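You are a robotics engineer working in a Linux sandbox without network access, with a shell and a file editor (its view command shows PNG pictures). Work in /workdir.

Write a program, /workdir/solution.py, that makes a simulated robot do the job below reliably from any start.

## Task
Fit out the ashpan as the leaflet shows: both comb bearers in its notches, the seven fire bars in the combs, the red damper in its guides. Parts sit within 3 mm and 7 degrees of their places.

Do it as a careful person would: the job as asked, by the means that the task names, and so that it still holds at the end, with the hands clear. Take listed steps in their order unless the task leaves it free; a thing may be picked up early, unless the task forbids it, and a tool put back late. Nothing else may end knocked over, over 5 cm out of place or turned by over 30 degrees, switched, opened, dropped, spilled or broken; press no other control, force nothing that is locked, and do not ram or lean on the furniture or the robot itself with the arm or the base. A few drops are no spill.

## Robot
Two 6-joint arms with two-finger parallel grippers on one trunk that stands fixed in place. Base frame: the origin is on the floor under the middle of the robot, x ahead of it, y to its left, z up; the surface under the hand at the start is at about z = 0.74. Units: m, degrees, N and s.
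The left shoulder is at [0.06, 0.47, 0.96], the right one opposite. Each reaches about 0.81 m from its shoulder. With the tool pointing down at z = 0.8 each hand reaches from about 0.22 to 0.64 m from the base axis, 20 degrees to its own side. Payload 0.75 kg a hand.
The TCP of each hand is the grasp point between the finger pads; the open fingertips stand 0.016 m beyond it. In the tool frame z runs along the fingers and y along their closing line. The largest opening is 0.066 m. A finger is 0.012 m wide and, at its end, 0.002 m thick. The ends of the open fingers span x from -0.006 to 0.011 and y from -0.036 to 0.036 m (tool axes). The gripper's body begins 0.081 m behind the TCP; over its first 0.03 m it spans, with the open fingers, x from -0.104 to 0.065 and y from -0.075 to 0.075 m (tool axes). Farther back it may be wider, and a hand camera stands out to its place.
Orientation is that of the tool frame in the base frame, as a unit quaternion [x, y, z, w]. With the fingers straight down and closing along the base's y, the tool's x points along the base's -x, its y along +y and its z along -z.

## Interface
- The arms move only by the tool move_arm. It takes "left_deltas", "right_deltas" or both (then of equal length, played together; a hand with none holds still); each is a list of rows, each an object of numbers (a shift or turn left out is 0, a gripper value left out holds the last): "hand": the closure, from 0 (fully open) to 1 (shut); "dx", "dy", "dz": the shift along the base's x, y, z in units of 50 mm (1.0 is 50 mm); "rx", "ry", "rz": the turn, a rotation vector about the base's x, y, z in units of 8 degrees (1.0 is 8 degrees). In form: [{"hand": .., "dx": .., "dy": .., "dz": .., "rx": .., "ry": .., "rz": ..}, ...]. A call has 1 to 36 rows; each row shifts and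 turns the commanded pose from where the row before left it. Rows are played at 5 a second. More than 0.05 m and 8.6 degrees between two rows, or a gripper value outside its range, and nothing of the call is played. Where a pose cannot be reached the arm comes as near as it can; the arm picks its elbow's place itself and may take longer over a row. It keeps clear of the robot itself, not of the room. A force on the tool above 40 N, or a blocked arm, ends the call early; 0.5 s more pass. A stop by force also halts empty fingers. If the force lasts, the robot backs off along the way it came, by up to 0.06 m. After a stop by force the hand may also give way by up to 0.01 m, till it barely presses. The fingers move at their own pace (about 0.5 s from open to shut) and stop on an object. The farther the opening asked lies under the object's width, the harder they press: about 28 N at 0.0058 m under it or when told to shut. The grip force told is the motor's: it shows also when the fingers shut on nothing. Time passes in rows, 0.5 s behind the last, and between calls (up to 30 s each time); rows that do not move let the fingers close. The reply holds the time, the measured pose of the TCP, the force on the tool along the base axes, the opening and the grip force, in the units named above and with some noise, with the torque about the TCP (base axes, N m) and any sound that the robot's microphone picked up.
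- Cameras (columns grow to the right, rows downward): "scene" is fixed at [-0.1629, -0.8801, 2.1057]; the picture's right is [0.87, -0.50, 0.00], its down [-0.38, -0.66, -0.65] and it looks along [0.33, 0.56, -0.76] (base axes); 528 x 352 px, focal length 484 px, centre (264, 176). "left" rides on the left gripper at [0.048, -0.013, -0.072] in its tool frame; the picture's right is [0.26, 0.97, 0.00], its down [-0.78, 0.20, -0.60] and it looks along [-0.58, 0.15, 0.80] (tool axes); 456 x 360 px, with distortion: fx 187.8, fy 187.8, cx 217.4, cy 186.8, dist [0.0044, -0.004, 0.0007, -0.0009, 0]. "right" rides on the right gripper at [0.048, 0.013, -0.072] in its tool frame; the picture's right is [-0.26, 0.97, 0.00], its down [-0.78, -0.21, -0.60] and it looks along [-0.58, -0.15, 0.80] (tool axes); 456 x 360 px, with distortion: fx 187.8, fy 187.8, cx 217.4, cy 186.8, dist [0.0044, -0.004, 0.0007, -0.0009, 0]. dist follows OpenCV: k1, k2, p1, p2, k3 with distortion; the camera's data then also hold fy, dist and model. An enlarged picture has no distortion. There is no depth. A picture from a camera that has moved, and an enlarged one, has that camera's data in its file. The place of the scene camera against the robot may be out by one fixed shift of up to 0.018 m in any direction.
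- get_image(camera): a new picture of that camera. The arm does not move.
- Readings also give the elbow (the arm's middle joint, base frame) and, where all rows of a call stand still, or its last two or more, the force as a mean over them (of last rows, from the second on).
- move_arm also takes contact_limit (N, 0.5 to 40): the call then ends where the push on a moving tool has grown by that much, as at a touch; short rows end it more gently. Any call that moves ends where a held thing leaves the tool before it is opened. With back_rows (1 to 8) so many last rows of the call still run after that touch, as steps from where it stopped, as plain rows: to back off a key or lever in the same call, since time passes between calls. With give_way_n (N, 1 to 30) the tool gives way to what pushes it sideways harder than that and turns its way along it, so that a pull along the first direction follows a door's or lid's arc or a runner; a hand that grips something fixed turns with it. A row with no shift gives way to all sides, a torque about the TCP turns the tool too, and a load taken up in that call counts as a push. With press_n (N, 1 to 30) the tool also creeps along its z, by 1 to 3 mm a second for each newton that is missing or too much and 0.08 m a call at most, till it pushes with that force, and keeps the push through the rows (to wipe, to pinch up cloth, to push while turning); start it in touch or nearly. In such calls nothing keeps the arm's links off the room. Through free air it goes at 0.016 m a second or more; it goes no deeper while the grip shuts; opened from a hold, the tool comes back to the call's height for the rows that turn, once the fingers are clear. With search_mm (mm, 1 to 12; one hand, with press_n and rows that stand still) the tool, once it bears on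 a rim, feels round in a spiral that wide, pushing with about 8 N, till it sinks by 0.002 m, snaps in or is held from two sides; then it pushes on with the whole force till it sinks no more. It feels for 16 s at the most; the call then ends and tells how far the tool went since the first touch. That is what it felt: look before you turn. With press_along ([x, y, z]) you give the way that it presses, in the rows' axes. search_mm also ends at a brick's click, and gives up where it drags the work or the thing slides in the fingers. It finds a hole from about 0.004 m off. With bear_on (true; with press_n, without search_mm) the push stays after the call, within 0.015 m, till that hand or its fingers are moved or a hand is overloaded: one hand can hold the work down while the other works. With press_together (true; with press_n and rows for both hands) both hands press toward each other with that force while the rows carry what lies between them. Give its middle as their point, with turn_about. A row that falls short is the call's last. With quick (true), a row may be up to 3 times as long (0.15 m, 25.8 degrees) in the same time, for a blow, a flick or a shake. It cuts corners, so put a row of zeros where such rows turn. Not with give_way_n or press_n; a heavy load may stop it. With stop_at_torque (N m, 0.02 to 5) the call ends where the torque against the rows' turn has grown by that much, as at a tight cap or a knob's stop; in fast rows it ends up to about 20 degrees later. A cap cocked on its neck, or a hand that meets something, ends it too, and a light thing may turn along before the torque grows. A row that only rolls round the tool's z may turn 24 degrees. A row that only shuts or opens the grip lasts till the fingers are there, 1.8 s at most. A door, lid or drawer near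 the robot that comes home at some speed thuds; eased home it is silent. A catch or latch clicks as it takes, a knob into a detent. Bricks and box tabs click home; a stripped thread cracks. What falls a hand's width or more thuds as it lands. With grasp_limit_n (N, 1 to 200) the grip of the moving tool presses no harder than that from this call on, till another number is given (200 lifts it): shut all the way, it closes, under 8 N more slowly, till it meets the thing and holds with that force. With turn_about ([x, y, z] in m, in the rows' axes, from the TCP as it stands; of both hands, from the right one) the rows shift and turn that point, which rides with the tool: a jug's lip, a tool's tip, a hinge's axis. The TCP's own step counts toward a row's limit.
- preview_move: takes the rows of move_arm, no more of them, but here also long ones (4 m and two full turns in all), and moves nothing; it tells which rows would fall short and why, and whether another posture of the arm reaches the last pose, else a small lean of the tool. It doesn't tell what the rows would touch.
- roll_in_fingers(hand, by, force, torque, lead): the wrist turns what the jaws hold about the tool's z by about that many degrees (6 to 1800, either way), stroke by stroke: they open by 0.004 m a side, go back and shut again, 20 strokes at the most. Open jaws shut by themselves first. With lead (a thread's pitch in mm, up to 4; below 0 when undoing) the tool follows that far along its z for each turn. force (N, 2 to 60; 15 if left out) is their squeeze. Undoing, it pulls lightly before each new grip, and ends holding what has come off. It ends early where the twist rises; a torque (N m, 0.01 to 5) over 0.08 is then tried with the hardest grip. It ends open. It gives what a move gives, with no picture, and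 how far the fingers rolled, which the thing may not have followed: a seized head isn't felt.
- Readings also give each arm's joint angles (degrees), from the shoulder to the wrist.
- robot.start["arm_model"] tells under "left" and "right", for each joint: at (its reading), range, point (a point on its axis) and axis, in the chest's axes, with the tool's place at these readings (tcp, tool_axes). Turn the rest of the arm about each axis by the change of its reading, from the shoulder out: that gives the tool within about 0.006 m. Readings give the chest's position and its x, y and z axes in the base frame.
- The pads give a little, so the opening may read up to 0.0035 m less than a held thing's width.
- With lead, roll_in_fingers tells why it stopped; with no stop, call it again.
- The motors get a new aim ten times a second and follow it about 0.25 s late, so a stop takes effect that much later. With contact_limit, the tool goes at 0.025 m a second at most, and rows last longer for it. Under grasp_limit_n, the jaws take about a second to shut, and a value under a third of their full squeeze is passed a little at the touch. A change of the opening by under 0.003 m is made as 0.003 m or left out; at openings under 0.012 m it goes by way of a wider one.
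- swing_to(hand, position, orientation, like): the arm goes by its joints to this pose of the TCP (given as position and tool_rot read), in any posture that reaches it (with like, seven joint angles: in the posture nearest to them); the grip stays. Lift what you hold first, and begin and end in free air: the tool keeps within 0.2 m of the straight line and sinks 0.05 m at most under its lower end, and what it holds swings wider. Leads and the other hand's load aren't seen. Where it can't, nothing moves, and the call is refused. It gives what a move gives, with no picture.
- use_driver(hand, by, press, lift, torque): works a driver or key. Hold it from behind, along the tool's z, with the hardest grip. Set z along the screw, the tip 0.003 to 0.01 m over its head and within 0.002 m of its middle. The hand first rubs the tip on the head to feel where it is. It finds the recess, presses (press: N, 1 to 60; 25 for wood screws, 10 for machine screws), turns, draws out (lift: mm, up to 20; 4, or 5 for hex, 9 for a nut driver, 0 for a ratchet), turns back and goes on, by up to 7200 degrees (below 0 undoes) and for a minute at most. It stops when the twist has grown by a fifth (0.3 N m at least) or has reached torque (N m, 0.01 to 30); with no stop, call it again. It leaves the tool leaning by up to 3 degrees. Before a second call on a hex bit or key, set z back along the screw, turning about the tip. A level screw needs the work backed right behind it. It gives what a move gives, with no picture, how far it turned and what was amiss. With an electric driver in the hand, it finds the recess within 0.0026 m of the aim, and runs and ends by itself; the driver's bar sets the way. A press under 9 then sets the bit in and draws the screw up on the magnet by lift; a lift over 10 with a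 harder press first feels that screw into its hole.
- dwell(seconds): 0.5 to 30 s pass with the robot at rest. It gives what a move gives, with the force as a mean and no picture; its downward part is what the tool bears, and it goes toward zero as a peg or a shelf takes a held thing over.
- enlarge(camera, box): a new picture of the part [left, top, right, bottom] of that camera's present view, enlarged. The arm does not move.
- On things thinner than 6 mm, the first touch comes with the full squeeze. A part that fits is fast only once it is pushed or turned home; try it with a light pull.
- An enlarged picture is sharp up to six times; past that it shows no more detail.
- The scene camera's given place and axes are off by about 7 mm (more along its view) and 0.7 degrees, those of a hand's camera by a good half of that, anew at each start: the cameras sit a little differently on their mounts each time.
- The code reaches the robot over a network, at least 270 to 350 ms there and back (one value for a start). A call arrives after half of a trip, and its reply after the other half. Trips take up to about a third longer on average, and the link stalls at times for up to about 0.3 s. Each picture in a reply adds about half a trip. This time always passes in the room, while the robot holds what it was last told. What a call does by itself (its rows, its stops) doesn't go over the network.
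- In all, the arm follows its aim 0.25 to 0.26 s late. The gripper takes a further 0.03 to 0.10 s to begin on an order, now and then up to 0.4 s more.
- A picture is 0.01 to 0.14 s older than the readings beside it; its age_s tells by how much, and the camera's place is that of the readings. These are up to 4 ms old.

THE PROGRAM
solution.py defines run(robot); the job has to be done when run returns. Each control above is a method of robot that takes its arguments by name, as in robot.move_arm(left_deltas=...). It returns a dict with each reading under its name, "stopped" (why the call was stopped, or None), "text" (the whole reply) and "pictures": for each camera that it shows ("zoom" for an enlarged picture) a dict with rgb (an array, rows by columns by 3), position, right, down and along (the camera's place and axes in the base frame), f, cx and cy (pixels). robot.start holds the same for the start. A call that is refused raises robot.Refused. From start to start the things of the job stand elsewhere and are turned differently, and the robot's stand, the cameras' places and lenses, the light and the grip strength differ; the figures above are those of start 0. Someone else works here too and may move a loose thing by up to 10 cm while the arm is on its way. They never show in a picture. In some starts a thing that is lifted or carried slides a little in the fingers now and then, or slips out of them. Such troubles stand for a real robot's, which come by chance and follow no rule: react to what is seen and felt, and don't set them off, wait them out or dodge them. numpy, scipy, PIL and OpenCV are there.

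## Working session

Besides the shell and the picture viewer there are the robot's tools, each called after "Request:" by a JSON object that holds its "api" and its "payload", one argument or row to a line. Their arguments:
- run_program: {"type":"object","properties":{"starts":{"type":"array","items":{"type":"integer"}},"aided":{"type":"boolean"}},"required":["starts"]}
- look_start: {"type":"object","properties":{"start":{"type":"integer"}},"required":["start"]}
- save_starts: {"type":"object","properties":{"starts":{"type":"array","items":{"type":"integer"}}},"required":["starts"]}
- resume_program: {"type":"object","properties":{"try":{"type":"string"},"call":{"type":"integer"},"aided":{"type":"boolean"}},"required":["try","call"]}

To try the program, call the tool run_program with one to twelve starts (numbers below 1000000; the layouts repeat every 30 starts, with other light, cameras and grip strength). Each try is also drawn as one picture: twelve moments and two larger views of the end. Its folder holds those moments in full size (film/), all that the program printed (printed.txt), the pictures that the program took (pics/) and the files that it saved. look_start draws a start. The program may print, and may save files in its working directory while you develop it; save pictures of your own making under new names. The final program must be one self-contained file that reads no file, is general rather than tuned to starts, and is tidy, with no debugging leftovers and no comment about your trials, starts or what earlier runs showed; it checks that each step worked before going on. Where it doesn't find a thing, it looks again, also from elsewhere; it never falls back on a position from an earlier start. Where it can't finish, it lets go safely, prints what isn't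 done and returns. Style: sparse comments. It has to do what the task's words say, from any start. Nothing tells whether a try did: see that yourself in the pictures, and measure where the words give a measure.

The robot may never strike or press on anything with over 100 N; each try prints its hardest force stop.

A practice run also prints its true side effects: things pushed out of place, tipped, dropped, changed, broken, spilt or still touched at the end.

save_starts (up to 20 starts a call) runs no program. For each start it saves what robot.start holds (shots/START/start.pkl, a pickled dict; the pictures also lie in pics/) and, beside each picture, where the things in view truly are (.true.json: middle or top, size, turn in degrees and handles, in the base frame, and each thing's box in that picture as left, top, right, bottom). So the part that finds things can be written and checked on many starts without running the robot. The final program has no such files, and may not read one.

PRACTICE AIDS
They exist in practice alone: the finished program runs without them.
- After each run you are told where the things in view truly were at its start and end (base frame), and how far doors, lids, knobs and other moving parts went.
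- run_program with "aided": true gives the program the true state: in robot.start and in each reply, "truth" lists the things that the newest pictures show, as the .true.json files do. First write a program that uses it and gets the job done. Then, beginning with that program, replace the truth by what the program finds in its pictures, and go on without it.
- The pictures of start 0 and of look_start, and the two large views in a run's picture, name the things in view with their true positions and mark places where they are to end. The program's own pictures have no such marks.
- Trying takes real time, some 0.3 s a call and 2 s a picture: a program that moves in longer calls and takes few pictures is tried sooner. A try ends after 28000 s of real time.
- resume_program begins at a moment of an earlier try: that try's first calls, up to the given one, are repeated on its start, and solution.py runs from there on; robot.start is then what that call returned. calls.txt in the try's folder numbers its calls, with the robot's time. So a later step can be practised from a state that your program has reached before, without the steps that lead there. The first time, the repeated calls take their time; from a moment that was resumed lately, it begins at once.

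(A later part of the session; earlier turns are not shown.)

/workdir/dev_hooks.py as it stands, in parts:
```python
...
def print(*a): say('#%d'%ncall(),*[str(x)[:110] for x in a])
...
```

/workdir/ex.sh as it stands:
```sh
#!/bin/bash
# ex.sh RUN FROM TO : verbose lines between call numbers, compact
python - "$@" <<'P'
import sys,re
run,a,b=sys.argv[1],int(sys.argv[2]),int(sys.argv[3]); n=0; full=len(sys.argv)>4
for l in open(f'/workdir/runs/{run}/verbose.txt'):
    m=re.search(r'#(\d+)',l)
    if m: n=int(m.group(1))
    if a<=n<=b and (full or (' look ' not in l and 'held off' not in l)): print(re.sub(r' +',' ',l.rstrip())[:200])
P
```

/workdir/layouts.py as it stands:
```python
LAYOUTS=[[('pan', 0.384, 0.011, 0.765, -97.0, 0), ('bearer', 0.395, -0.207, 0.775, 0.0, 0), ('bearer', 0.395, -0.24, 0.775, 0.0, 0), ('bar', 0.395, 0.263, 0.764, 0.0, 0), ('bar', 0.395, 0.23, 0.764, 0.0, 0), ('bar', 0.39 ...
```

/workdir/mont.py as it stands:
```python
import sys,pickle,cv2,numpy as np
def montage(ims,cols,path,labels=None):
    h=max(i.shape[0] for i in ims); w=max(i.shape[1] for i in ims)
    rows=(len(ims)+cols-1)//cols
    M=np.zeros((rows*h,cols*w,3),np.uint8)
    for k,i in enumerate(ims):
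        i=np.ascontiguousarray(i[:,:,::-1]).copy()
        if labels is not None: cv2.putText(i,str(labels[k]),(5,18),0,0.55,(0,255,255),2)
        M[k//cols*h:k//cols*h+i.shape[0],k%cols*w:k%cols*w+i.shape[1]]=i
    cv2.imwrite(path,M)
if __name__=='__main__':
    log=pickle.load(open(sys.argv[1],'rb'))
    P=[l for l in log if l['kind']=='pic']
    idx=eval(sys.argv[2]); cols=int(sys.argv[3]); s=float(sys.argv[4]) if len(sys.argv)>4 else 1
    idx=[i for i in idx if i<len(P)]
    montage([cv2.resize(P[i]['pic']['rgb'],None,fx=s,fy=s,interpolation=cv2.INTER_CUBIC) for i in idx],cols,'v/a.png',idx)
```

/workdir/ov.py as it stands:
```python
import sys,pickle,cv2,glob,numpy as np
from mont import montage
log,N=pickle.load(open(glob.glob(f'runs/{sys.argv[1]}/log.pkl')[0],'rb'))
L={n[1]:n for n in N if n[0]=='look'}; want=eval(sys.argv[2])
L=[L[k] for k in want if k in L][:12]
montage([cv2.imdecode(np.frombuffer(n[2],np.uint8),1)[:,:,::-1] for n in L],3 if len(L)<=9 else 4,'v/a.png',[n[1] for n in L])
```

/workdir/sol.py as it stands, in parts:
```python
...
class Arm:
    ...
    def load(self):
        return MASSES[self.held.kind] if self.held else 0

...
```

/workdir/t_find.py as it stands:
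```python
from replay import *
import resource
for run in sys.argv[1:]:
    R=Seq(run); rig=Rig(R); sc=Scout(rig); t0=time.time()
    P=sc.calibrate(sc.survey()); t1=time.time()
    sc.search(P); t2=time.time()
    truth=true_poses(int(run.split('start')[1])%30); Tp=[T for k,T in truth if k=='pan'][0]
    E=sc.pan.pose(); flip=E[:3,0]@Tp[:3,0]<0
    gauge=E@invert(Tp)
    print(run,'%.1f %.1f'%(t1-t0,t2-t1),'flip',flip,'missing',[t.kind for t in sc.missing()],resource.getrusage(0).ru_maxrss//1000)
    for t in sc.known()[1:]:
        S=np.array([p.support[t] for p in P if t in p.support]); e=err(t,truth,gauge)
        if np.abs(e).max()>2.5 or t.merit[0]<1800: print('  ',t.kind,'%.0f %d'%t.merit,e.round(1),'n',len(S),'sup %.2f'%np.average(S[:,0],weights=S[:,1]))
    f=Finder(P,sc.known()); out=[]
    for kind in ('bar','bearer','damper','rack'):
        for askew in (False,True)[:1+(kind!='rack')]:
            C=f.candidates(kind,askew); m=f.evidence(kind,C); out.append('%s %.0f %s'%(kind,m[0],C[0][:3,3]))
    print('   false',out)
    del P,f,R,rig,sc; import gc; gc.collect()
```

```bash
cd /workdir && grep -v " look \|held " runs/021_start15/verbose.txt | grep -n "adopt\|review\|searched\|TAKE\|!!\|PASS\|SET_\|LAY_\|BACK\|SEATED" | cut -c1-220
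```

```text
1:  adopt 1500 bea3 [ 344. -112.  775.] [ 0.  0. -0.]
2:  adopt 1500 bar5 [346. 292. 764.] [ 0.  0. -0.]
3:  adopt 1500 bar6 [344. -79. 764.] [ 0.  0. -0.]
4:  adopt 1500 bar7 [346. 259. 764.] [  0.   0. 180.]
5:  adopt 1500 bar8 [345. 226. 764.] [ 0.  0. -0.]
6:  adopt 1500 bar9 [346. 358. 765.] [ 0.  0. -0.]
7:  adopt 1500 rac1 [ 344. -113.  754.] [ 0.  0. -1.]
8:  adopt 1500 rac2 [346. 292. 754.] [  0.   0. 179.]
9:  review bea3:0.71 bar5:0.90 bar6:0.86 bar7:0.86 bar8:0.85 bar9:0.79 rac1:0.56 rac2:0.63
10:  adopt 800 bea4 [ 344. -145.  775.] [-0. -0. -0.]
11:  adopt 800 bar10 [458. 432. 754.] [ 0.  0. 20.]
12:  adopt 800 dam12 [ 344. -179.  783.] [-0. -0. -0.]
13:  review bea4:0.66 bar10:0.82 dam12:0.61
14:  review 
15:  review 
16:  searched; missing ['bar'] cpu 97 mem 741
17:TAKE #71 bea3 right r0 o0 l-28 gap 20 [ 344. -112.  775.] [ 0. -0. -0.]
34:  SEATED comb bearer 1 [-0.4   0.22  1.01  2.14 -0.21 -0.31] doubt [0.16 0.16 0.19 0.32 0.13 0.12]
35:TAKE #96 bea4 right r0 o-21 l28 gap 20 [ 344. -145.  775.] [ 0. -0. -0.]
53:  SEATED comb bearer 2 [-0.68  0.12  0.75  1.74  0.04  0.15] doubt [0.15 0.16 0.18 0.33 0.12 0.11]
54:TAKE #122 bar8 left r0 o0 l0 gap 24 [345. 226. 764.] [ 2. -0. -0.]
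71:  SEATED fire bar 1 [-0.32  0.28  0.05  1.32 -0.34  0.02] doubt [0.22 0.19 0.24 0.32 0.2  0.16]
72:TAKE #147 bar10 left r0 o0 l0 gap 24 [457. 431. 754.] [-1. -2. 20.]
90:  SEATED fire bar 2 [-0.7   0.24  0.08  1.32 -0.24  0.22] doubt [0.21 0.17 0.23 0.32 0.2  0.16]
91:TAKE #173 bar7 left r0 o0 l15 gap 24 [346. 259. 764.] [ -1.   0. 180.]
99:BACK_OFF #183 left
100:BACK_OFF #183 right
103:  review pan0:0.71 rac1:nan rac2:0.61 bea3:0.62 bea4:nan bar5:0.93 bar6:nan bar8:0.82 bar9:0.86 bar10:nan dam12:nan
104:  adopt 1500 bar7 [348. 259. 763.] [  0.   0. 180.]
105:  review bar7:0.90
106:  review 
107:  searched; missing ['bar'] cpu 112 mem 741
108:  review pan0:0.78 rac1:0.66 rac2:0.62 bea3:0.68 bea4:0.64 bar5:0.89 bar6:0.88 bar7:0.88 bar8:0.86 bar9:0.83 bar10:0.91 dam12:0.64
109:  review 
110:  review 
111:  review 
112:  review 
113:  searched; missing ['bar'] cpu 152 mem 741
114:TAKE #251 bar7 left r0 o0 l15 gap 24 [348. 259. 763.] [ -0.   0. 180.]
120:BACK_OFF #259 left
121:BACK_OFF #259 right
123:  review pan0:0.72 rac1:nan rac2:0.55 bea3:0.58 bea4:nan bar5:0.91 bar6:nan bar8:nan bar9:0.82 bar10:nan dam12:nan
124:  adopt 1500 bar7 [346. 259. 764.] [ 0.  0. -1.]
125:  review bar7:0.80
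126:  review 
127:  searched; missing ['bar'] cpu 157 mem 741
128:  review pan0:0.79 rac1:0.63 rac2:0.60 bea3:0.66 bea4:0.63 bar5:0.89 bar6:0.84 bar7:0.84 bar8:0.88 bar9:0.79 bar10:0.90 dam12:0.59
129:  review 
130:  review 
131:  review 
132:  review 
133:  searched; missing ['bar'] cpu 197 mem 741
134:TAKE #326 bar9 left r0 o0 l0 gap 24 [346. 358. 764.] [ 0. -0. -0.]
153:  SEATED fire bar 3 [-0.26  0.22 -0.14  1.27 -0.09  0.34] doubt [0.22 0.17 0.24 0.32 0.2  0.16]
154:TAKE #354 bar5 left r0 o0 l15 gap 24 [346. 292. 764.] [ 1. -0. -0.]
173:  SEATED fire bar 4 [ 0.19 -0.17 -0.07 -1.39  0.06 -0.05] doubt [0.18 0.16 0.19 0.33 0.17 0.13]
174:TAKE #382 bar7 left r0 o0 l15 gap 24 [345. 259. 764.] [ 1.  0. -0.]
191:  SEATED fire bar 5 [ 0.3  -0.12 -0.16 -1.53 -0.03  0.09] doubt [0.2  0.16 0.21 0.33 0.17 0.13]
192:TAKE #407 bar6 left r0 o0 l28 gap 24 [344. -79. 764.] [ 0. -0. -0.]
213:  SEATED fire bar 6 [ 0.06  0.33 -0.02  1.34  0.02  0.2 ] doubt [0.18 0.16 0.19 0.32 0.18 0.14]
214:!! #437 Looking again: no bar is in sight
215:BACK_OFF #437 left
216:BACK_OFF #437 right
218:  review pan0:0.79 rac1:0.71 rac2:0.71 bea3:0.65 bea4:0.63 bar5:0.88 bar6:0.92 bar7:0.90 bar8:0.88 bar9:0.86 bar10:0.87 dam12:nan
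219:  review 
220:  review 
221:  searched; missing ['bar'] cpu 214 mem 741
222:  review pan0:0.78 rac1:0.67 rac2:0.69 bea3:0.65 bea4:0.66 bar5:0.90 bar6:0.92 bar7:0.89 bar8:0.88 bar9:0.89 bar10:0.84 dam12:0.61
223:  review 
224:  review 
225:  review 
226:  review 
227:  searched; missing ['bar'] cpu 258 mem 780
228:!! #507 Looking again: no bar is in sight
229:BACK_OFF #507 left
230:BACK_OFF #508 right
231:!! #508 Not done: fire bar 7, damper
```

```bash
cd /workdir && python ov.py 021_start15 "[4,7,10,13,16,19,22,25,28]" && cat t_find.py | head -50; cat dev_truth.py
```

```text
def true_poses(layout):
    out=[]
    for k,x,y,z,yaw,tilt in LAYOUTS[layout]:
        h={'pan':-25,'bar':14,'bearer':12.5,'damper':34}[k]
        T=pose((x,y,z),(0,0,yaw*DEG))
        if tilt>60: T=T@pose(turn=(82*DEG*{18:1,25:-1}[layout],0,0))
        out.append((k,T@pose((0,.0035*(k=='pan'),h*MM))))
    d=[l for l in LAYOUTS[layout] if l[0]=='damper'][0]
    out+=[('rack',pose((d[1],d[2]+.066+dy,TABLE))) for dy in (0,.404)]
    return out
def seed(job,layout):
    todo=list(job.rig.things)
    for k,T in true_poses(layout):
        t=[t for t in todo if t.kind==k][0]; todo.remove(t)
        t.reset(None,T,spread((1.5,1.5,.3),(.2,.2,1)) if k in('pan','rack') else spread((1.5,1.5,.5),(3,2,1))); t.known=True
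    job.rig.backdrop=[]
    for t in job.rig.things:
        P=apply(t.pose(),t.shape.cloud); job.rig.backdrop.append((P[:,1].max(),P[:,1].min(),P[:,0].max()))Traceback (most recent call last):
  File "/workdir/ov.py", line 6, in <module>
    montage([cv2.imdecode(np.frombuffer(n[2],np.uint8),1)[:,:,::-1] for n in L],3 if len(L)<=9 else 4,'v/a.png',[n[1] for n in L])
    ~~~~~~~^^^^^^^^^^^^^^^^^^^^^^^^^^^^^^^^^^^^^^^^^^^^^^^^^^^^^^^^^^^^^^^^^^^^^^^^^^^^^^^^^^^^^^^^^^^^^^^^^^^^^^^^^^^^^^^^^^^^^^^
  File "/workdir/mont.py", line 3, in montage
    h=max(i.shape[0] for i in ims); w=max(i.shape[1] for i in ims)
ValueError: max() iterable argument is empty
```

View /workdir/v/a.png

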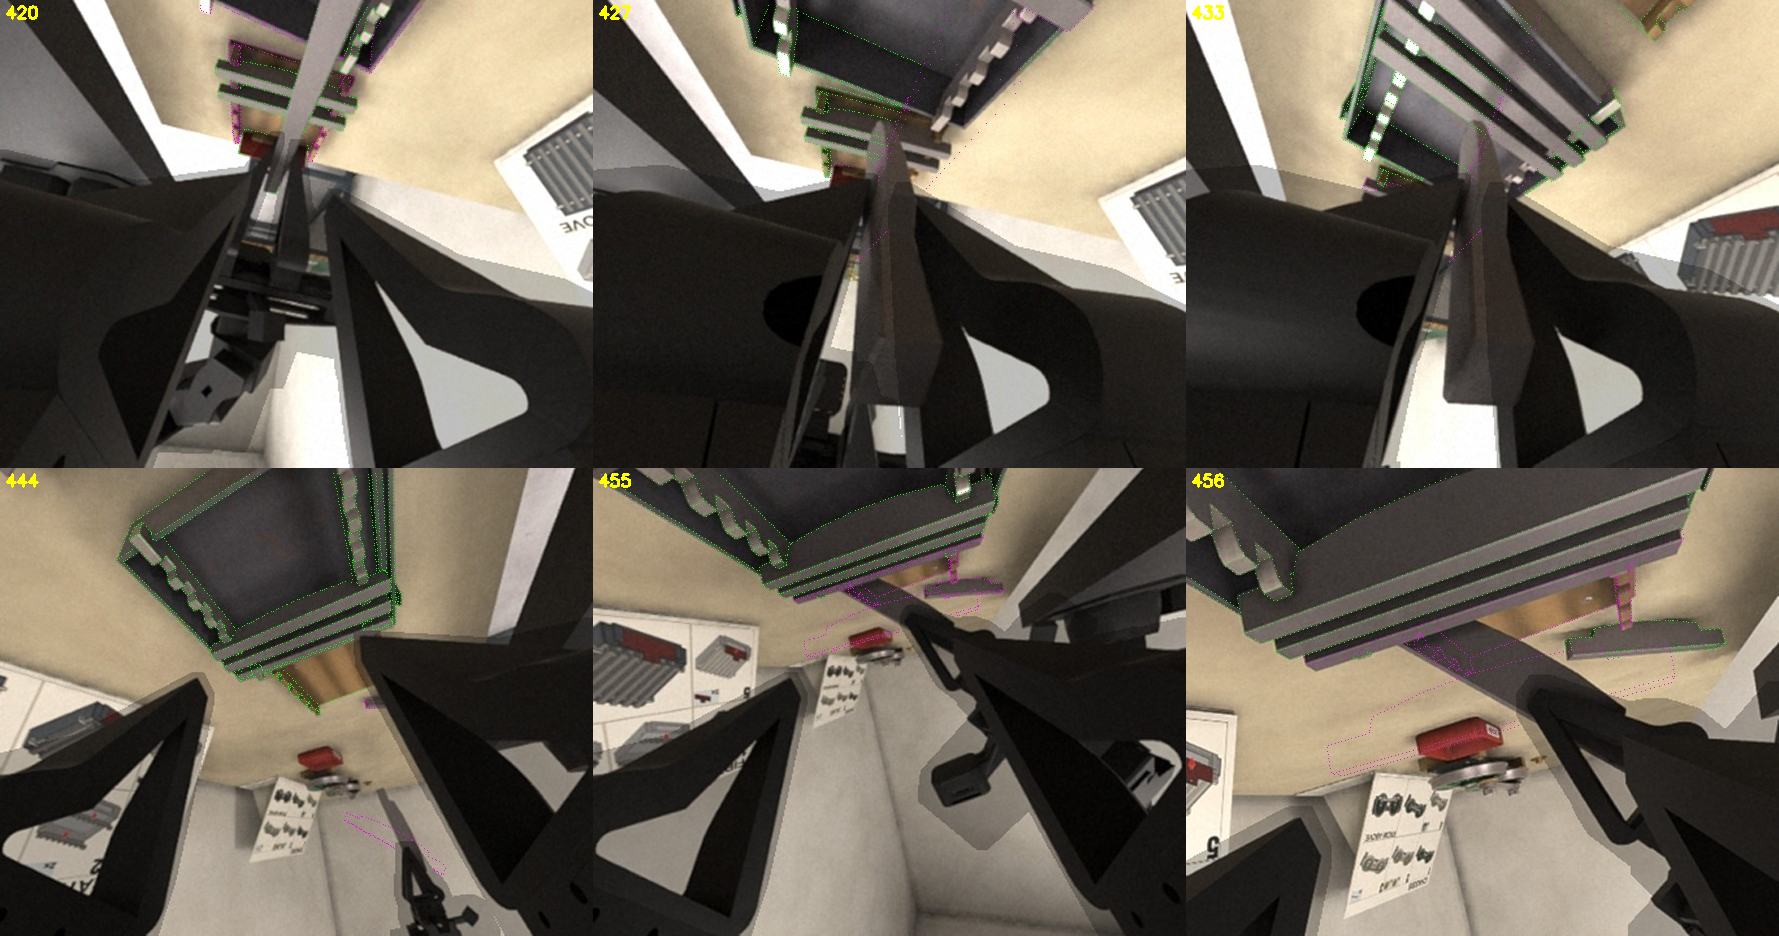

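```bash
cd /workdir && python - <<'E'
import pickle
log,N=pickle.load(open('runs/021_start15/log.pkl','rb'))
print([n[1] for n in N][:80])
print([(i,l[0][0]+l[1].get('camera',' ')[0]) for i,l in enumerate(log[:72]) if l[0] in('get_image',)])
E
python ov.py 021_start15 "range(3,30)"
```

```text
[6, 9, 12, 15, 18, 21, 24, 27, 30, 34, 37, 40, 74, 80, 83, 84, 86, 87, 89, 90, 94, 95, 99, 106, 109, 110, 112, 113, 115, 116, 120, 121, 125, 131, 134, 135, 137, 138, 140, 141, 145, 146, 150, 157, 160, 161, 163, 164, 166, 167, 171, 172, 176, 182, 187, 188, 190, 191, 193, 194, 188, 191, 194, 198, 199, 201, 202, 204, 205, 207, 208, 210, 211, 213, 214, 216, 217, 219, 220, 222]
[(5, 'gr'), (8, 'gr'), (11, 'gr'), (14, 'gr'), (17, 'gr'), (20, 'gr'), (23, 'gr'), (26, 'gr'), (29, 'gr'), (33, 'gl'), (36, 'gl'), (39, 'gl'), (42, 'gl'), (45, 'gl'), (48, 'gl'), (51, 'gl'), (54, 'gl'), (57, 'gl'), (60, 'gl'), (63, 'gl'), (66, 'gl'), (70, 'gr')]
```

View /workdir/v/a.png

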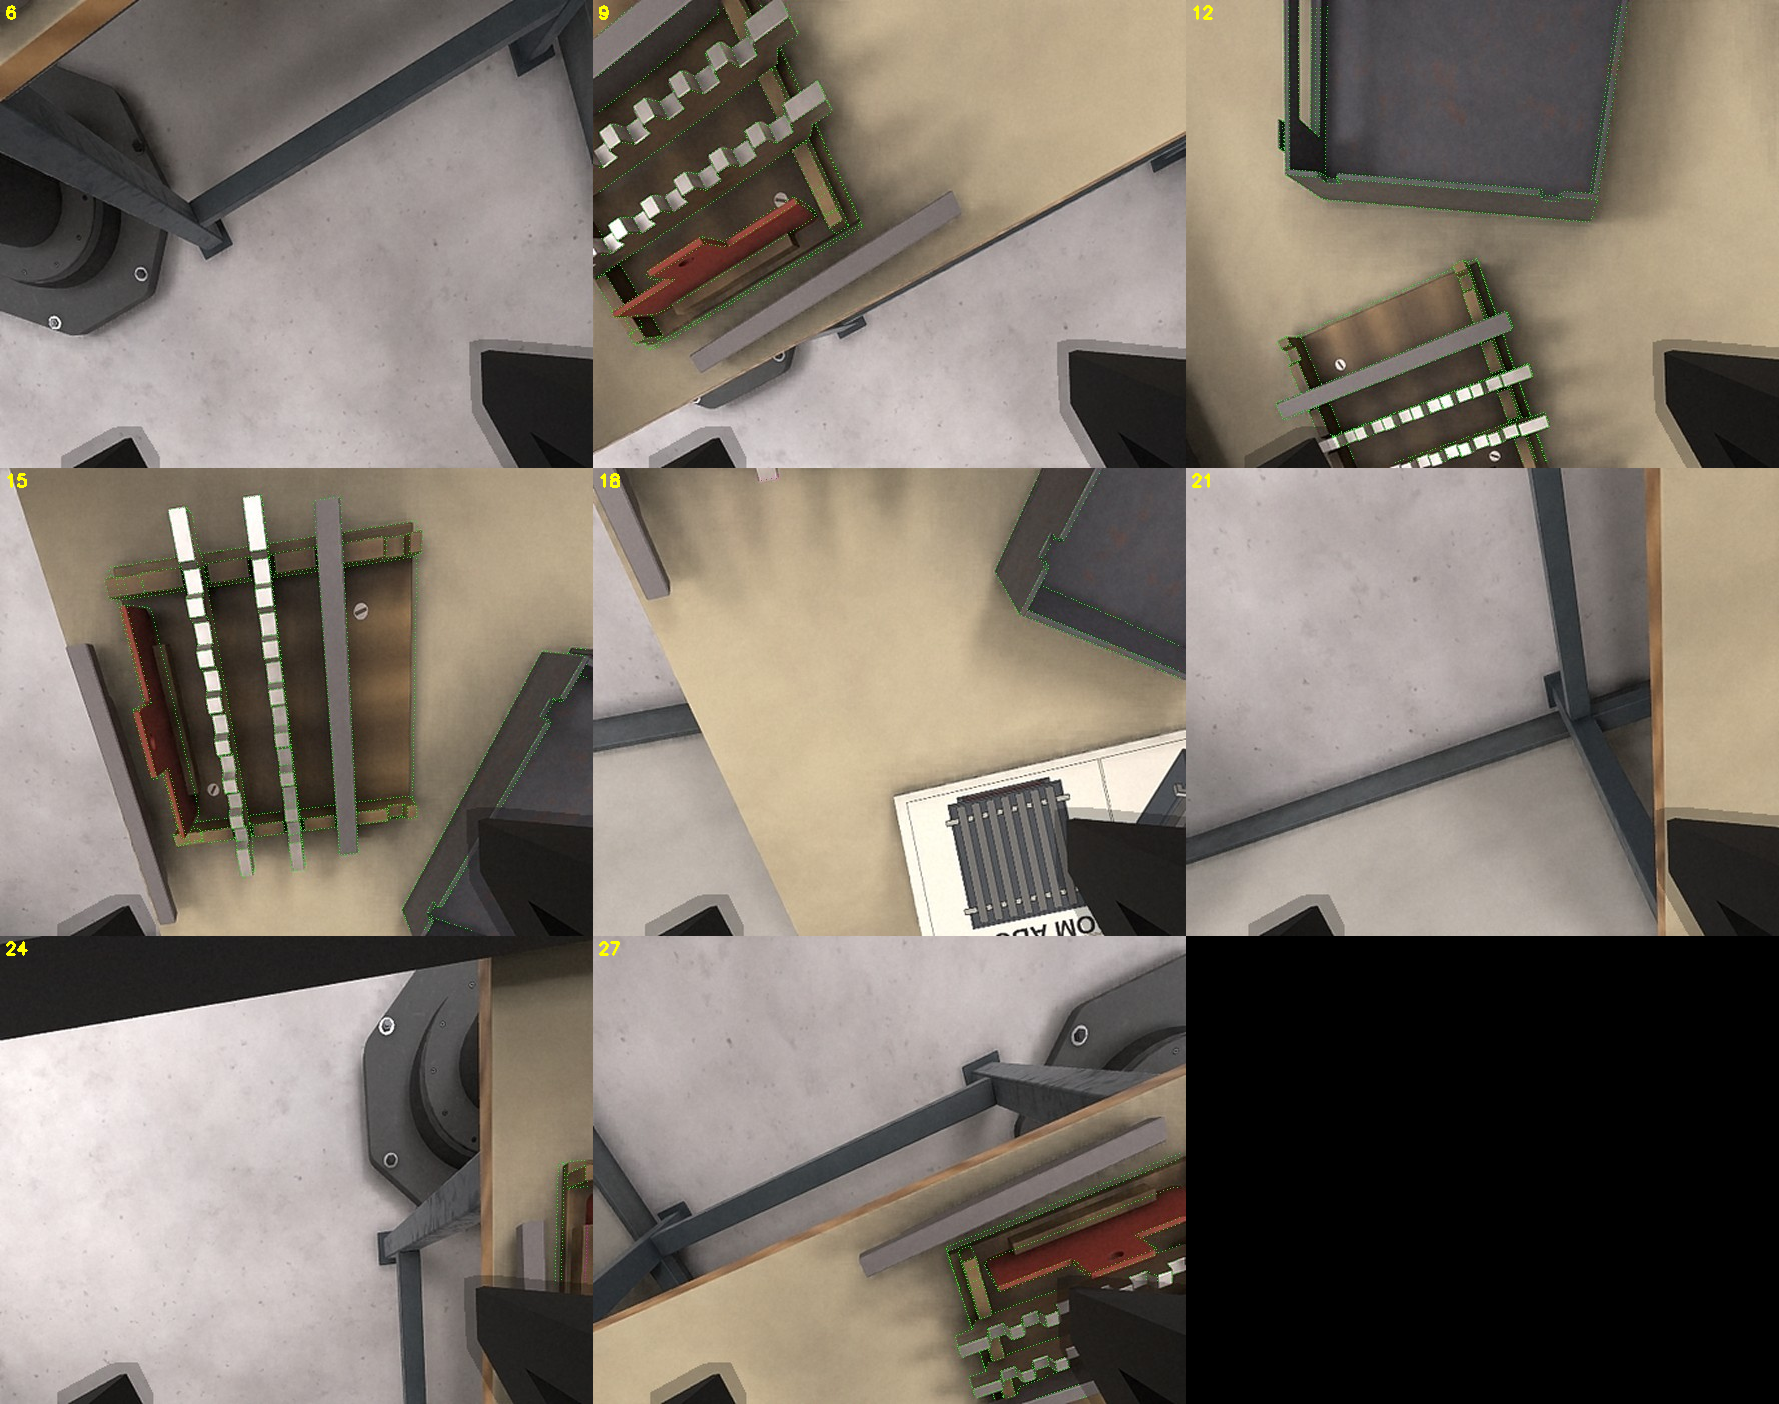

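```bash
cd /workdir && cat > t_table.py <<'E'
import pickle,numpy as np,cv2
from layouts import LAYOUTS
from mont import montage
ims=[];L=[15,0,3,8,18,25]
for l in L:
    p=pickle.load(open(f'shots/{l}/start.pkl','rb'))['pictures']['scene']
    x,y=np.meshgrid(np.arange(1.0,0.05,-0.002),np.arange(0.9,-0.5,-0.002),indexing='ij')
    P=np.stack([x,y,0*x+.74],-1)-p['position']; z=P@p['along']
    u=(P@p['right']/z*p['f']+p['cx']-.5).astype('f');v=(P@p['down']/z*p['f']+p['cy']-.5).astype('f')
    im=cv2.remap(p['rgb'],u,v,cv2.INTER_CUBIC)
    for X in np.arange(.1,1,.1): im[int((1-X)/.002),::4]=(255,0,0)
    for Y in np.arange(-.4,.9,.1): im[::4,int(round((.9-Y)/.002))]=(255,0,0) if abs(Y)>.01 else (0,0,255)
    ims.append(im); print(l,[e for e in LAYOUTS[l] if e[0]=='damper'])
montage(ims,2,'v/a.png',L)
E
python t_table.py
```

```text
15 [('damper', 0.345, -0.173, 0.782, 0.0, 0)]
0 [('damper', 0.395, -0.273, 0.782, 0.0, 0)]
3 [('damper', 0.445, -0.223, 0.782, 0.0, 0)]
8 [('damper', 0.445, -0.223, 0.782, 0.0, 0)]
18 [('damper', 0.445, -0.273, 0.782, 0.0, 0)]
25 [('damper', 0.395, -0.273, 0.782, 0.0, 0)]
```

View /workdir/v/a.png

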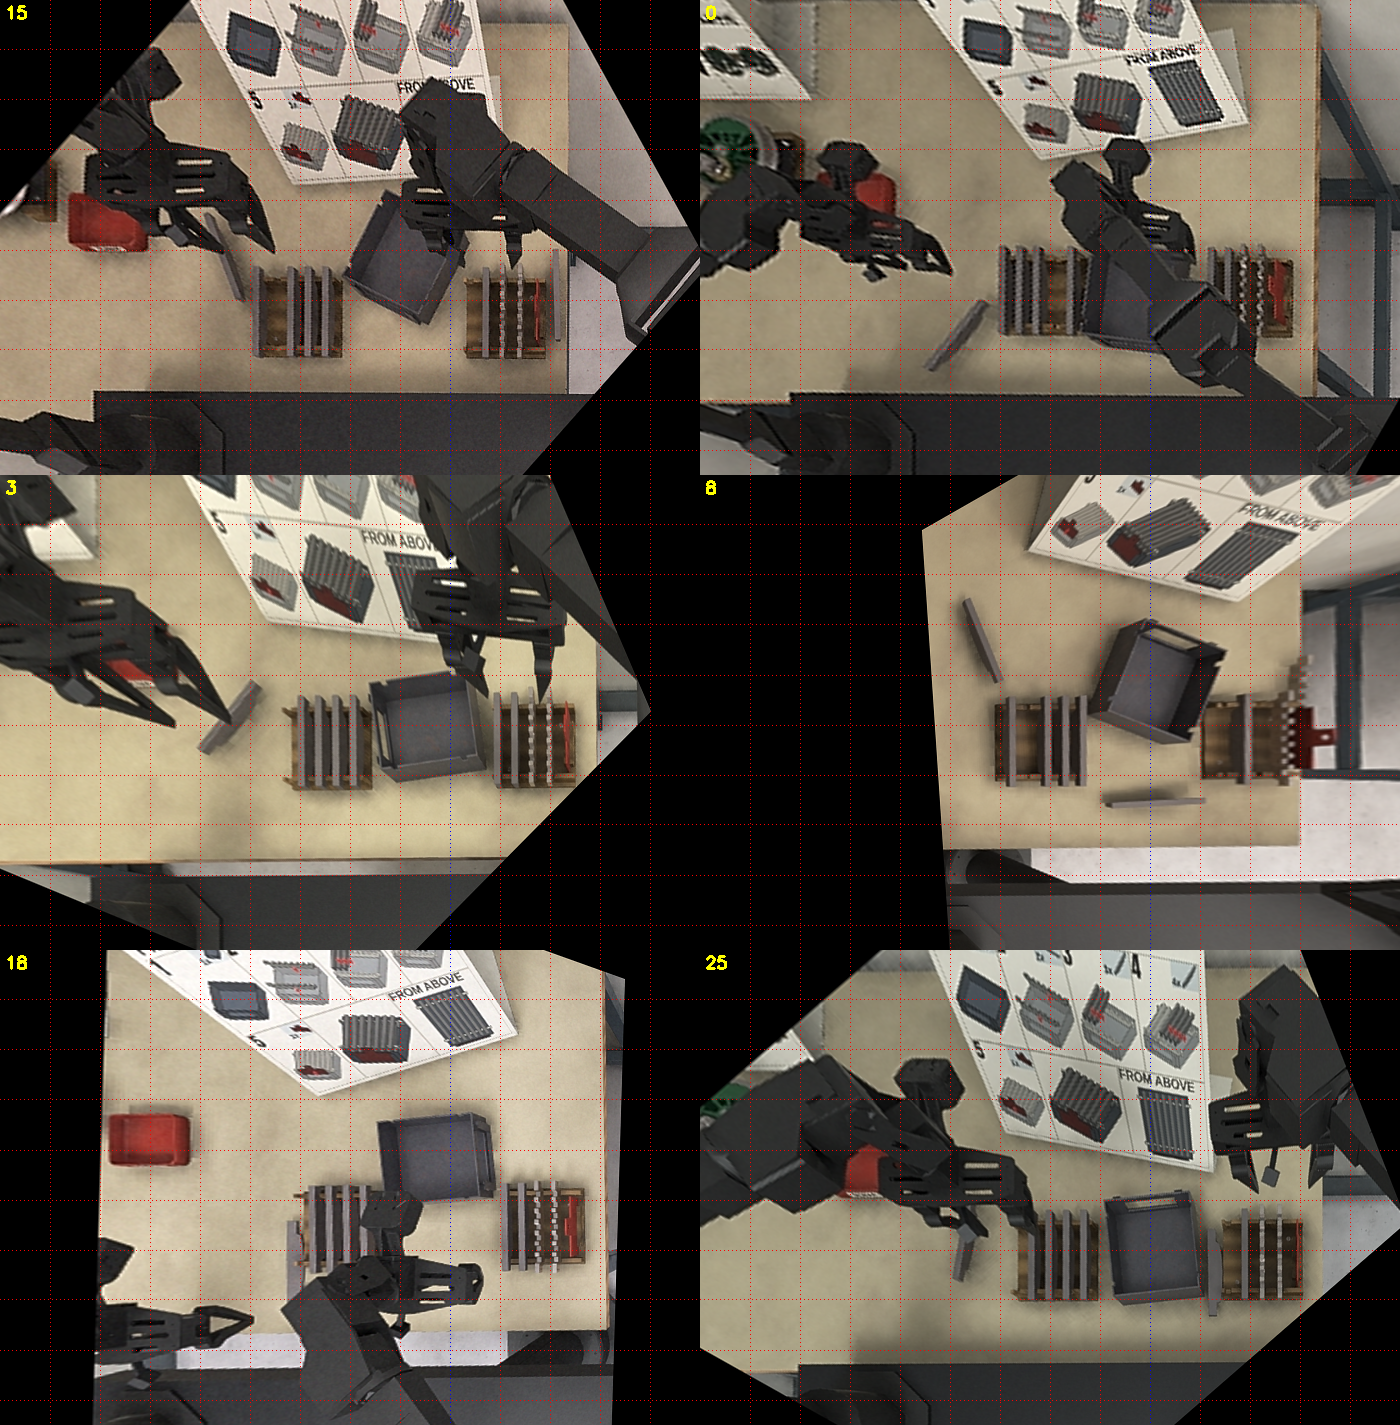

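```bash
cd /workdir && ./ex.sh 021_start11 0 130 | grep -v reach | cut -c1-180 | head -50; cat t_why.py; python t_plan.py "[11]"; ./ex.sh 021_start14 325 365 | cut -c1-180
```

```text
 adopt 1500 bar5 [441. 275. 764.] [ 0. 0. -0.]
 adopt 1500 bar6 [441. 175. 764.] [0. 0. 0.]
 adopt 1500 bar7 [441. -97. 764.] [ 0. 0. 180.]
 adopt 1500 bar8 [ 440. -130. 765.] [ 0. 0. 180.]
 adopt 1500 bar9 [441. 208. 763.] [ 0. 0. -0.]
 adopt 1500 bar10 [442. 307. 763.] [ 0. 0. 180.]
 adopt 1500 bea3 [ 441. -196. 775.] [ 0. 0. -0.]
 adopt 1500 bar11 [381. 402. 752.] [5. 2. 5.]
 adopt 1500 rac1 [441. 242. 754.] [ 0. 0. -0.]
 adopt 1500 rac2 [ 441. -163. 754.] [ 0. 0. -180.]
 review bar5:0.86 bar6:0.78 bar7:0.87 bar8:0.88 bar9:0.83 bar10:0.87 bea3:0.61 bar11:0.79 rac1:0.57 rac2:0.46
 adopt 800 bea4 [ 521. -259. 751.] [ 0. 0. -5.]
 review bea4:0.56
 adopt 400 dam12 [ 440. -229. 781.] [ 0. 0. 180.]
 review dam12:0.72
 searched; missing [] cpu 83 mem 733
TAKE #71 bea3 right r0 o-21 l28 gap 20 [ 441. -196. 774.] [ 0. -0. -0.]
 #72 gap r 30.0 -> 29.9 0.1 t 134.2
 #75 gap r 20.0 -> 20.2 0.1 t 140.1
 #78 gap r 0.0 -> 7.9 33.3 t 144.9
 held [-0.21 0.06 -0.63 0.32 0.11 -0.02] doubt [0.19 0.17 0.39 0.32 0.35 0.15]
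PUT #80 comb bearer 1 right
 watch (array([-0.38, -0.7 , -0.61]), np.float64(0.25))
 held [-0.04 -0.02 -0.35 1.2 -0.21 -0.03] doubt [0.16 0.13 0.24 0.24 0.15 0.1 ]
 to seat [-1.49 -2.41 50.68 -1.02 0.15 -0.46]
 held [ 0.06 -0.07 -0.23 1.29 -0.28 -0.07] doubt [0.15 0.12 0.22 0.23 0.16 0.1 ]
 to seat [-1.13 0.69 12.56 -0.02 0.15 -0.36]
 held [-0.03 -0.06 -0.11 0.8 -0.33 -0.02] doubt [0.14 0.12 0.22 0.24 0.17 0.1 ]
 to seat [-0.65 -0.23 1.18 0.53 0.27 -0.19]
 #92 gap r 13.9 -> 13.7 0.0 t 168.7
 #94 gap r 40.0 -> 40.0 0.1 t 171.9
 SEATED comb bearer 1 [-0.64 -0.32 1.08 -1.86 -0.01 0.01] doubt [0.15 0.15 0.17 0.36 0.11 0.1 ]
!! #96 Looking again: no grip takes a bearer to its seat
BACK_OFF #96 left
BACK_OFF #96 right
 #99 gap r 66.0 -> 65.9 0.0 t 196.0
 review pan0:0.80 rac1:nan rac2:0.56 bea3:nan bar5:nan bar6:nan bar7:0.92 bar8:0.85 bar9:nan bar10:nan bar11:nan dam12:0.77
 adopt 1500 bea4 [ 521. -258. 753.] [ 1. -0. -5.]
 review bea4:0.64
 searched; missing [] cpu 104 mem 733
!! #108 Looking again: no grip takes a bearer to its seat
BACK_OFF #108 left
BACK_OFF #108 right
 review pan0:0.80 rac1:nan rac2:0.56 bea3:nan bar5:nan bar6:nan bar7:0.90 bar8:0.88 bar9:nan bar10:nan bar11:nan dam12:0.75
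 adopt 1500 bea4 [ 521. -257. 752.] [ 1. -0. -5.]
 review bea4:0.62
 searched; missing [] cpu 122 mem 733
!! #118 Looking again: no grip takes a bearer to its seat
BACK_OFF #118 left
BACK_OFF #118 right
from t_plan import *
L,idx,si=int(sys.argv[1]),eval(sys.argv[2]),int(sys.argv[3])
job=make(L); pl=job.planner; rig=job.rig; seat=job.scout.seats[si]
part=min([t for t in rig.things if t.kind==seat.kind],key=lambda t:np.linalg.norm(t.pose()[:2,3]-idx))
for t in rig.things:
    if t.kind==seat.kind and t is not part: t.known=False
picks,puts=pl.picks(part),pl.puts(seat); rows=[]
for (arm,g0),c in picks.items():
    for tilt in (0,11,-11,22,-22) if g0.roll==0 else (0,):
        g=g0.tilted(tilt); T=g.tool(part.pose())
        if strain(arm,T,g.tool(part.pose(),HOVER))==np.inf: continue
        S=arm.solids(arm.solve(T),g.width+.007)
        d=[(clearance(S,[t.solid()],.01),t.kind) for t in rig.known() if t is not part]+[(rig.open_room(S[:5]),'open')]
        rows.append((min(d),arm.side,gname(g),(arm,g0) in puts,g0))
for r in sorted(rows,key=lambda r:-r[0][0])[:25]: print('%.1f'%(r[0][0]/MM),r[0][1],*r[1:4],r[3] or bool(pl.relay(rig.arms[r[1]=='right'],r[4],part.kind,puts)))
print([(a.side[0],gname(g)) for a,g in puts])
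11 7s r o-21 l28 | r o-10 l0 -table(0.30 -0.08)-> l o-10 l28 | l o0 l15 | l o0 l15 | l o0 l15 | l o0 l15 | l o0 l28 | r o0 l28 | r o0 l28 | r o0 l15
 #325 gap l 17.2 -> 17.4 0.1 t 588.3
 #326 reach l z 127.5 miss [ 0.43 -1.48 0.6 ] F [-0.1 -1.1 -2.6] gap 17.4
 #327 gap l 40.0 -> 40.3 0.0 t 591.6
 SEATED fire bar 7 [-0.09 0.01 0.3 0.46 0.14 -0.05] doubt [0.21 0.16 0.2 0.83 0.18 0.14]
TAKE #330 dam12 right r0' o-36 l28 gap 15 [ 379. -276. 781.] [ -0. 0. -180.]
 #331 gap r 30.0 -> 30.5 0.1 t 600.4
 #334 gap r 15.0 -> 15.4 0.0 t 606.9
 #335 reach r z 70.8 miss [-0.74 -0.56 -0.13] F [-0.3 0.1 1.5] gap 15.4
 #336 reach r z 50.8 miss [-0.41 -0.6 0.04] F [-0.6 0. 1.1] gap 15.4
 #337 gap r 0.0 -> 2.5 23.2 t 611.9
!! #338 Looking again: a move was stopped: stopped in row 5 (right hand): the held thing left the tool; the commanded pose is now the
BACK_OFF #338 right
BACK_OFF #338 left
 #341 gap l 66.0 -> 66.1 0.3 t 618.6
 #342 gap r 66.0 -> 66.1 0.1 t 620.1
 review pan0:0.84 rac1:nan rac2:0.62 bea3:nan bea4:nan bar5:nan bar6:nan bar7:nan bar8:nan bar9:nan bar10:nan bar11:nan
 adopt 1500 dam12 [ 378. -276. 782.] [ 0. 0. 180.]
 review dam12:0.73
 searched; missing [] cpu 97 mem 773
TAKE #351 dam12 right r0' o-36 l28 gap 15 [ 378. -275. 782.] [ -1. 1. 180.]
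 #352 gap r 30.0 -> 30.0 0.1 t 638.2
 #355 gap r 15.0 -> 15.1 0.1 t 643.5
 #356 reach r z 71.7 miss [ 0.54 -0.55 0.5 ] F [0.6 0.1 1.7] gap 15.1
 #357 reach r z 51.7 miss [ 0.49 -0.67 0.81] F [-1.9 -1.5 1.1] gap 15.1
 #358 gap r 0.0 -> 2.5 22.8 t 648.5
 #359 reach r z 112.4 miss [-0.38 0.46 -3.38] F [-0.5 0.5 -3.6] gap 2.5
 held [-0.77 -0.21 -1.36 0.12 -0.92 -0.05] doubt [0.3 0.2 0.8 0.17 0.55 0.15]
PASS_ON #360 right
 held [-1.54 -0.53 -3.62 0.29 -0.35 -0.19] doubt [0.23 0.16 0.37 0.15 0.53 0.13]
TAKE #362 dam12 left r0 o-8 l40 gap 15 [399. 0. 893.] [ 0. -1. 90.]
 #363 gap l 30.0 -> 30.0 0.0 t 657.1
```

```bash
cd /workdir && grep -h "adopt.*dam\|TAKE.*dam" runs/021_start*/verbose.txt; python ov.py 021_start14 "[9,15,27,333,344,345,347,348,354,360]"
```

```text
  adopt 1500 dam12 [ 411. -267.  782.] [   0.    0. -179.]
  adopt 400 dam12 [ 440. -229.  781.] [  0.   0. 180.]
  adopt 1500 dam12 [ 379. -276.  780.] [  0.   0. 180.]
TAKE #330 dam12 right r0' o-36 l28 gap 15 [ 379. -276.  781.] [  -0.    0. -180.]
  adopt 1500 dam12 [ 378. -276.  782.] [  0.   0. 180.]
TAKE #351 dam12 right r0' o-36 l28 gap 15 [ 378. -275.  782.] [ -1.   1. 180.]
TAKE #362 dam12 left r0 o-8 l40 gap 15 [399.   0. 893.] [ 0. -1. 90.]
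  adopt 800 dam12 [ 344. -179.  783.] [-0. -0. -0.]
  adopt 1500 dam12 [ 446. -214.  782.] [0. 0. 0.]
TAKE #320 dam12 right r0 o0 l28 gap 15 [ 446. -213.  782.] [5. 1. 1.]
  adopt 1500 dam12 [ 434. -209.  782.] [ 0.  0. -1.]
TAKE #339 dam12 right r0' o-36 l28 gap 15 [ 434. -210.  782.] [ 0.  0. -0.]
TAKE #352 dam12 left r0 o0 l40 gap 15 [399.   1. 897.] [-1. -0. 90.]
```

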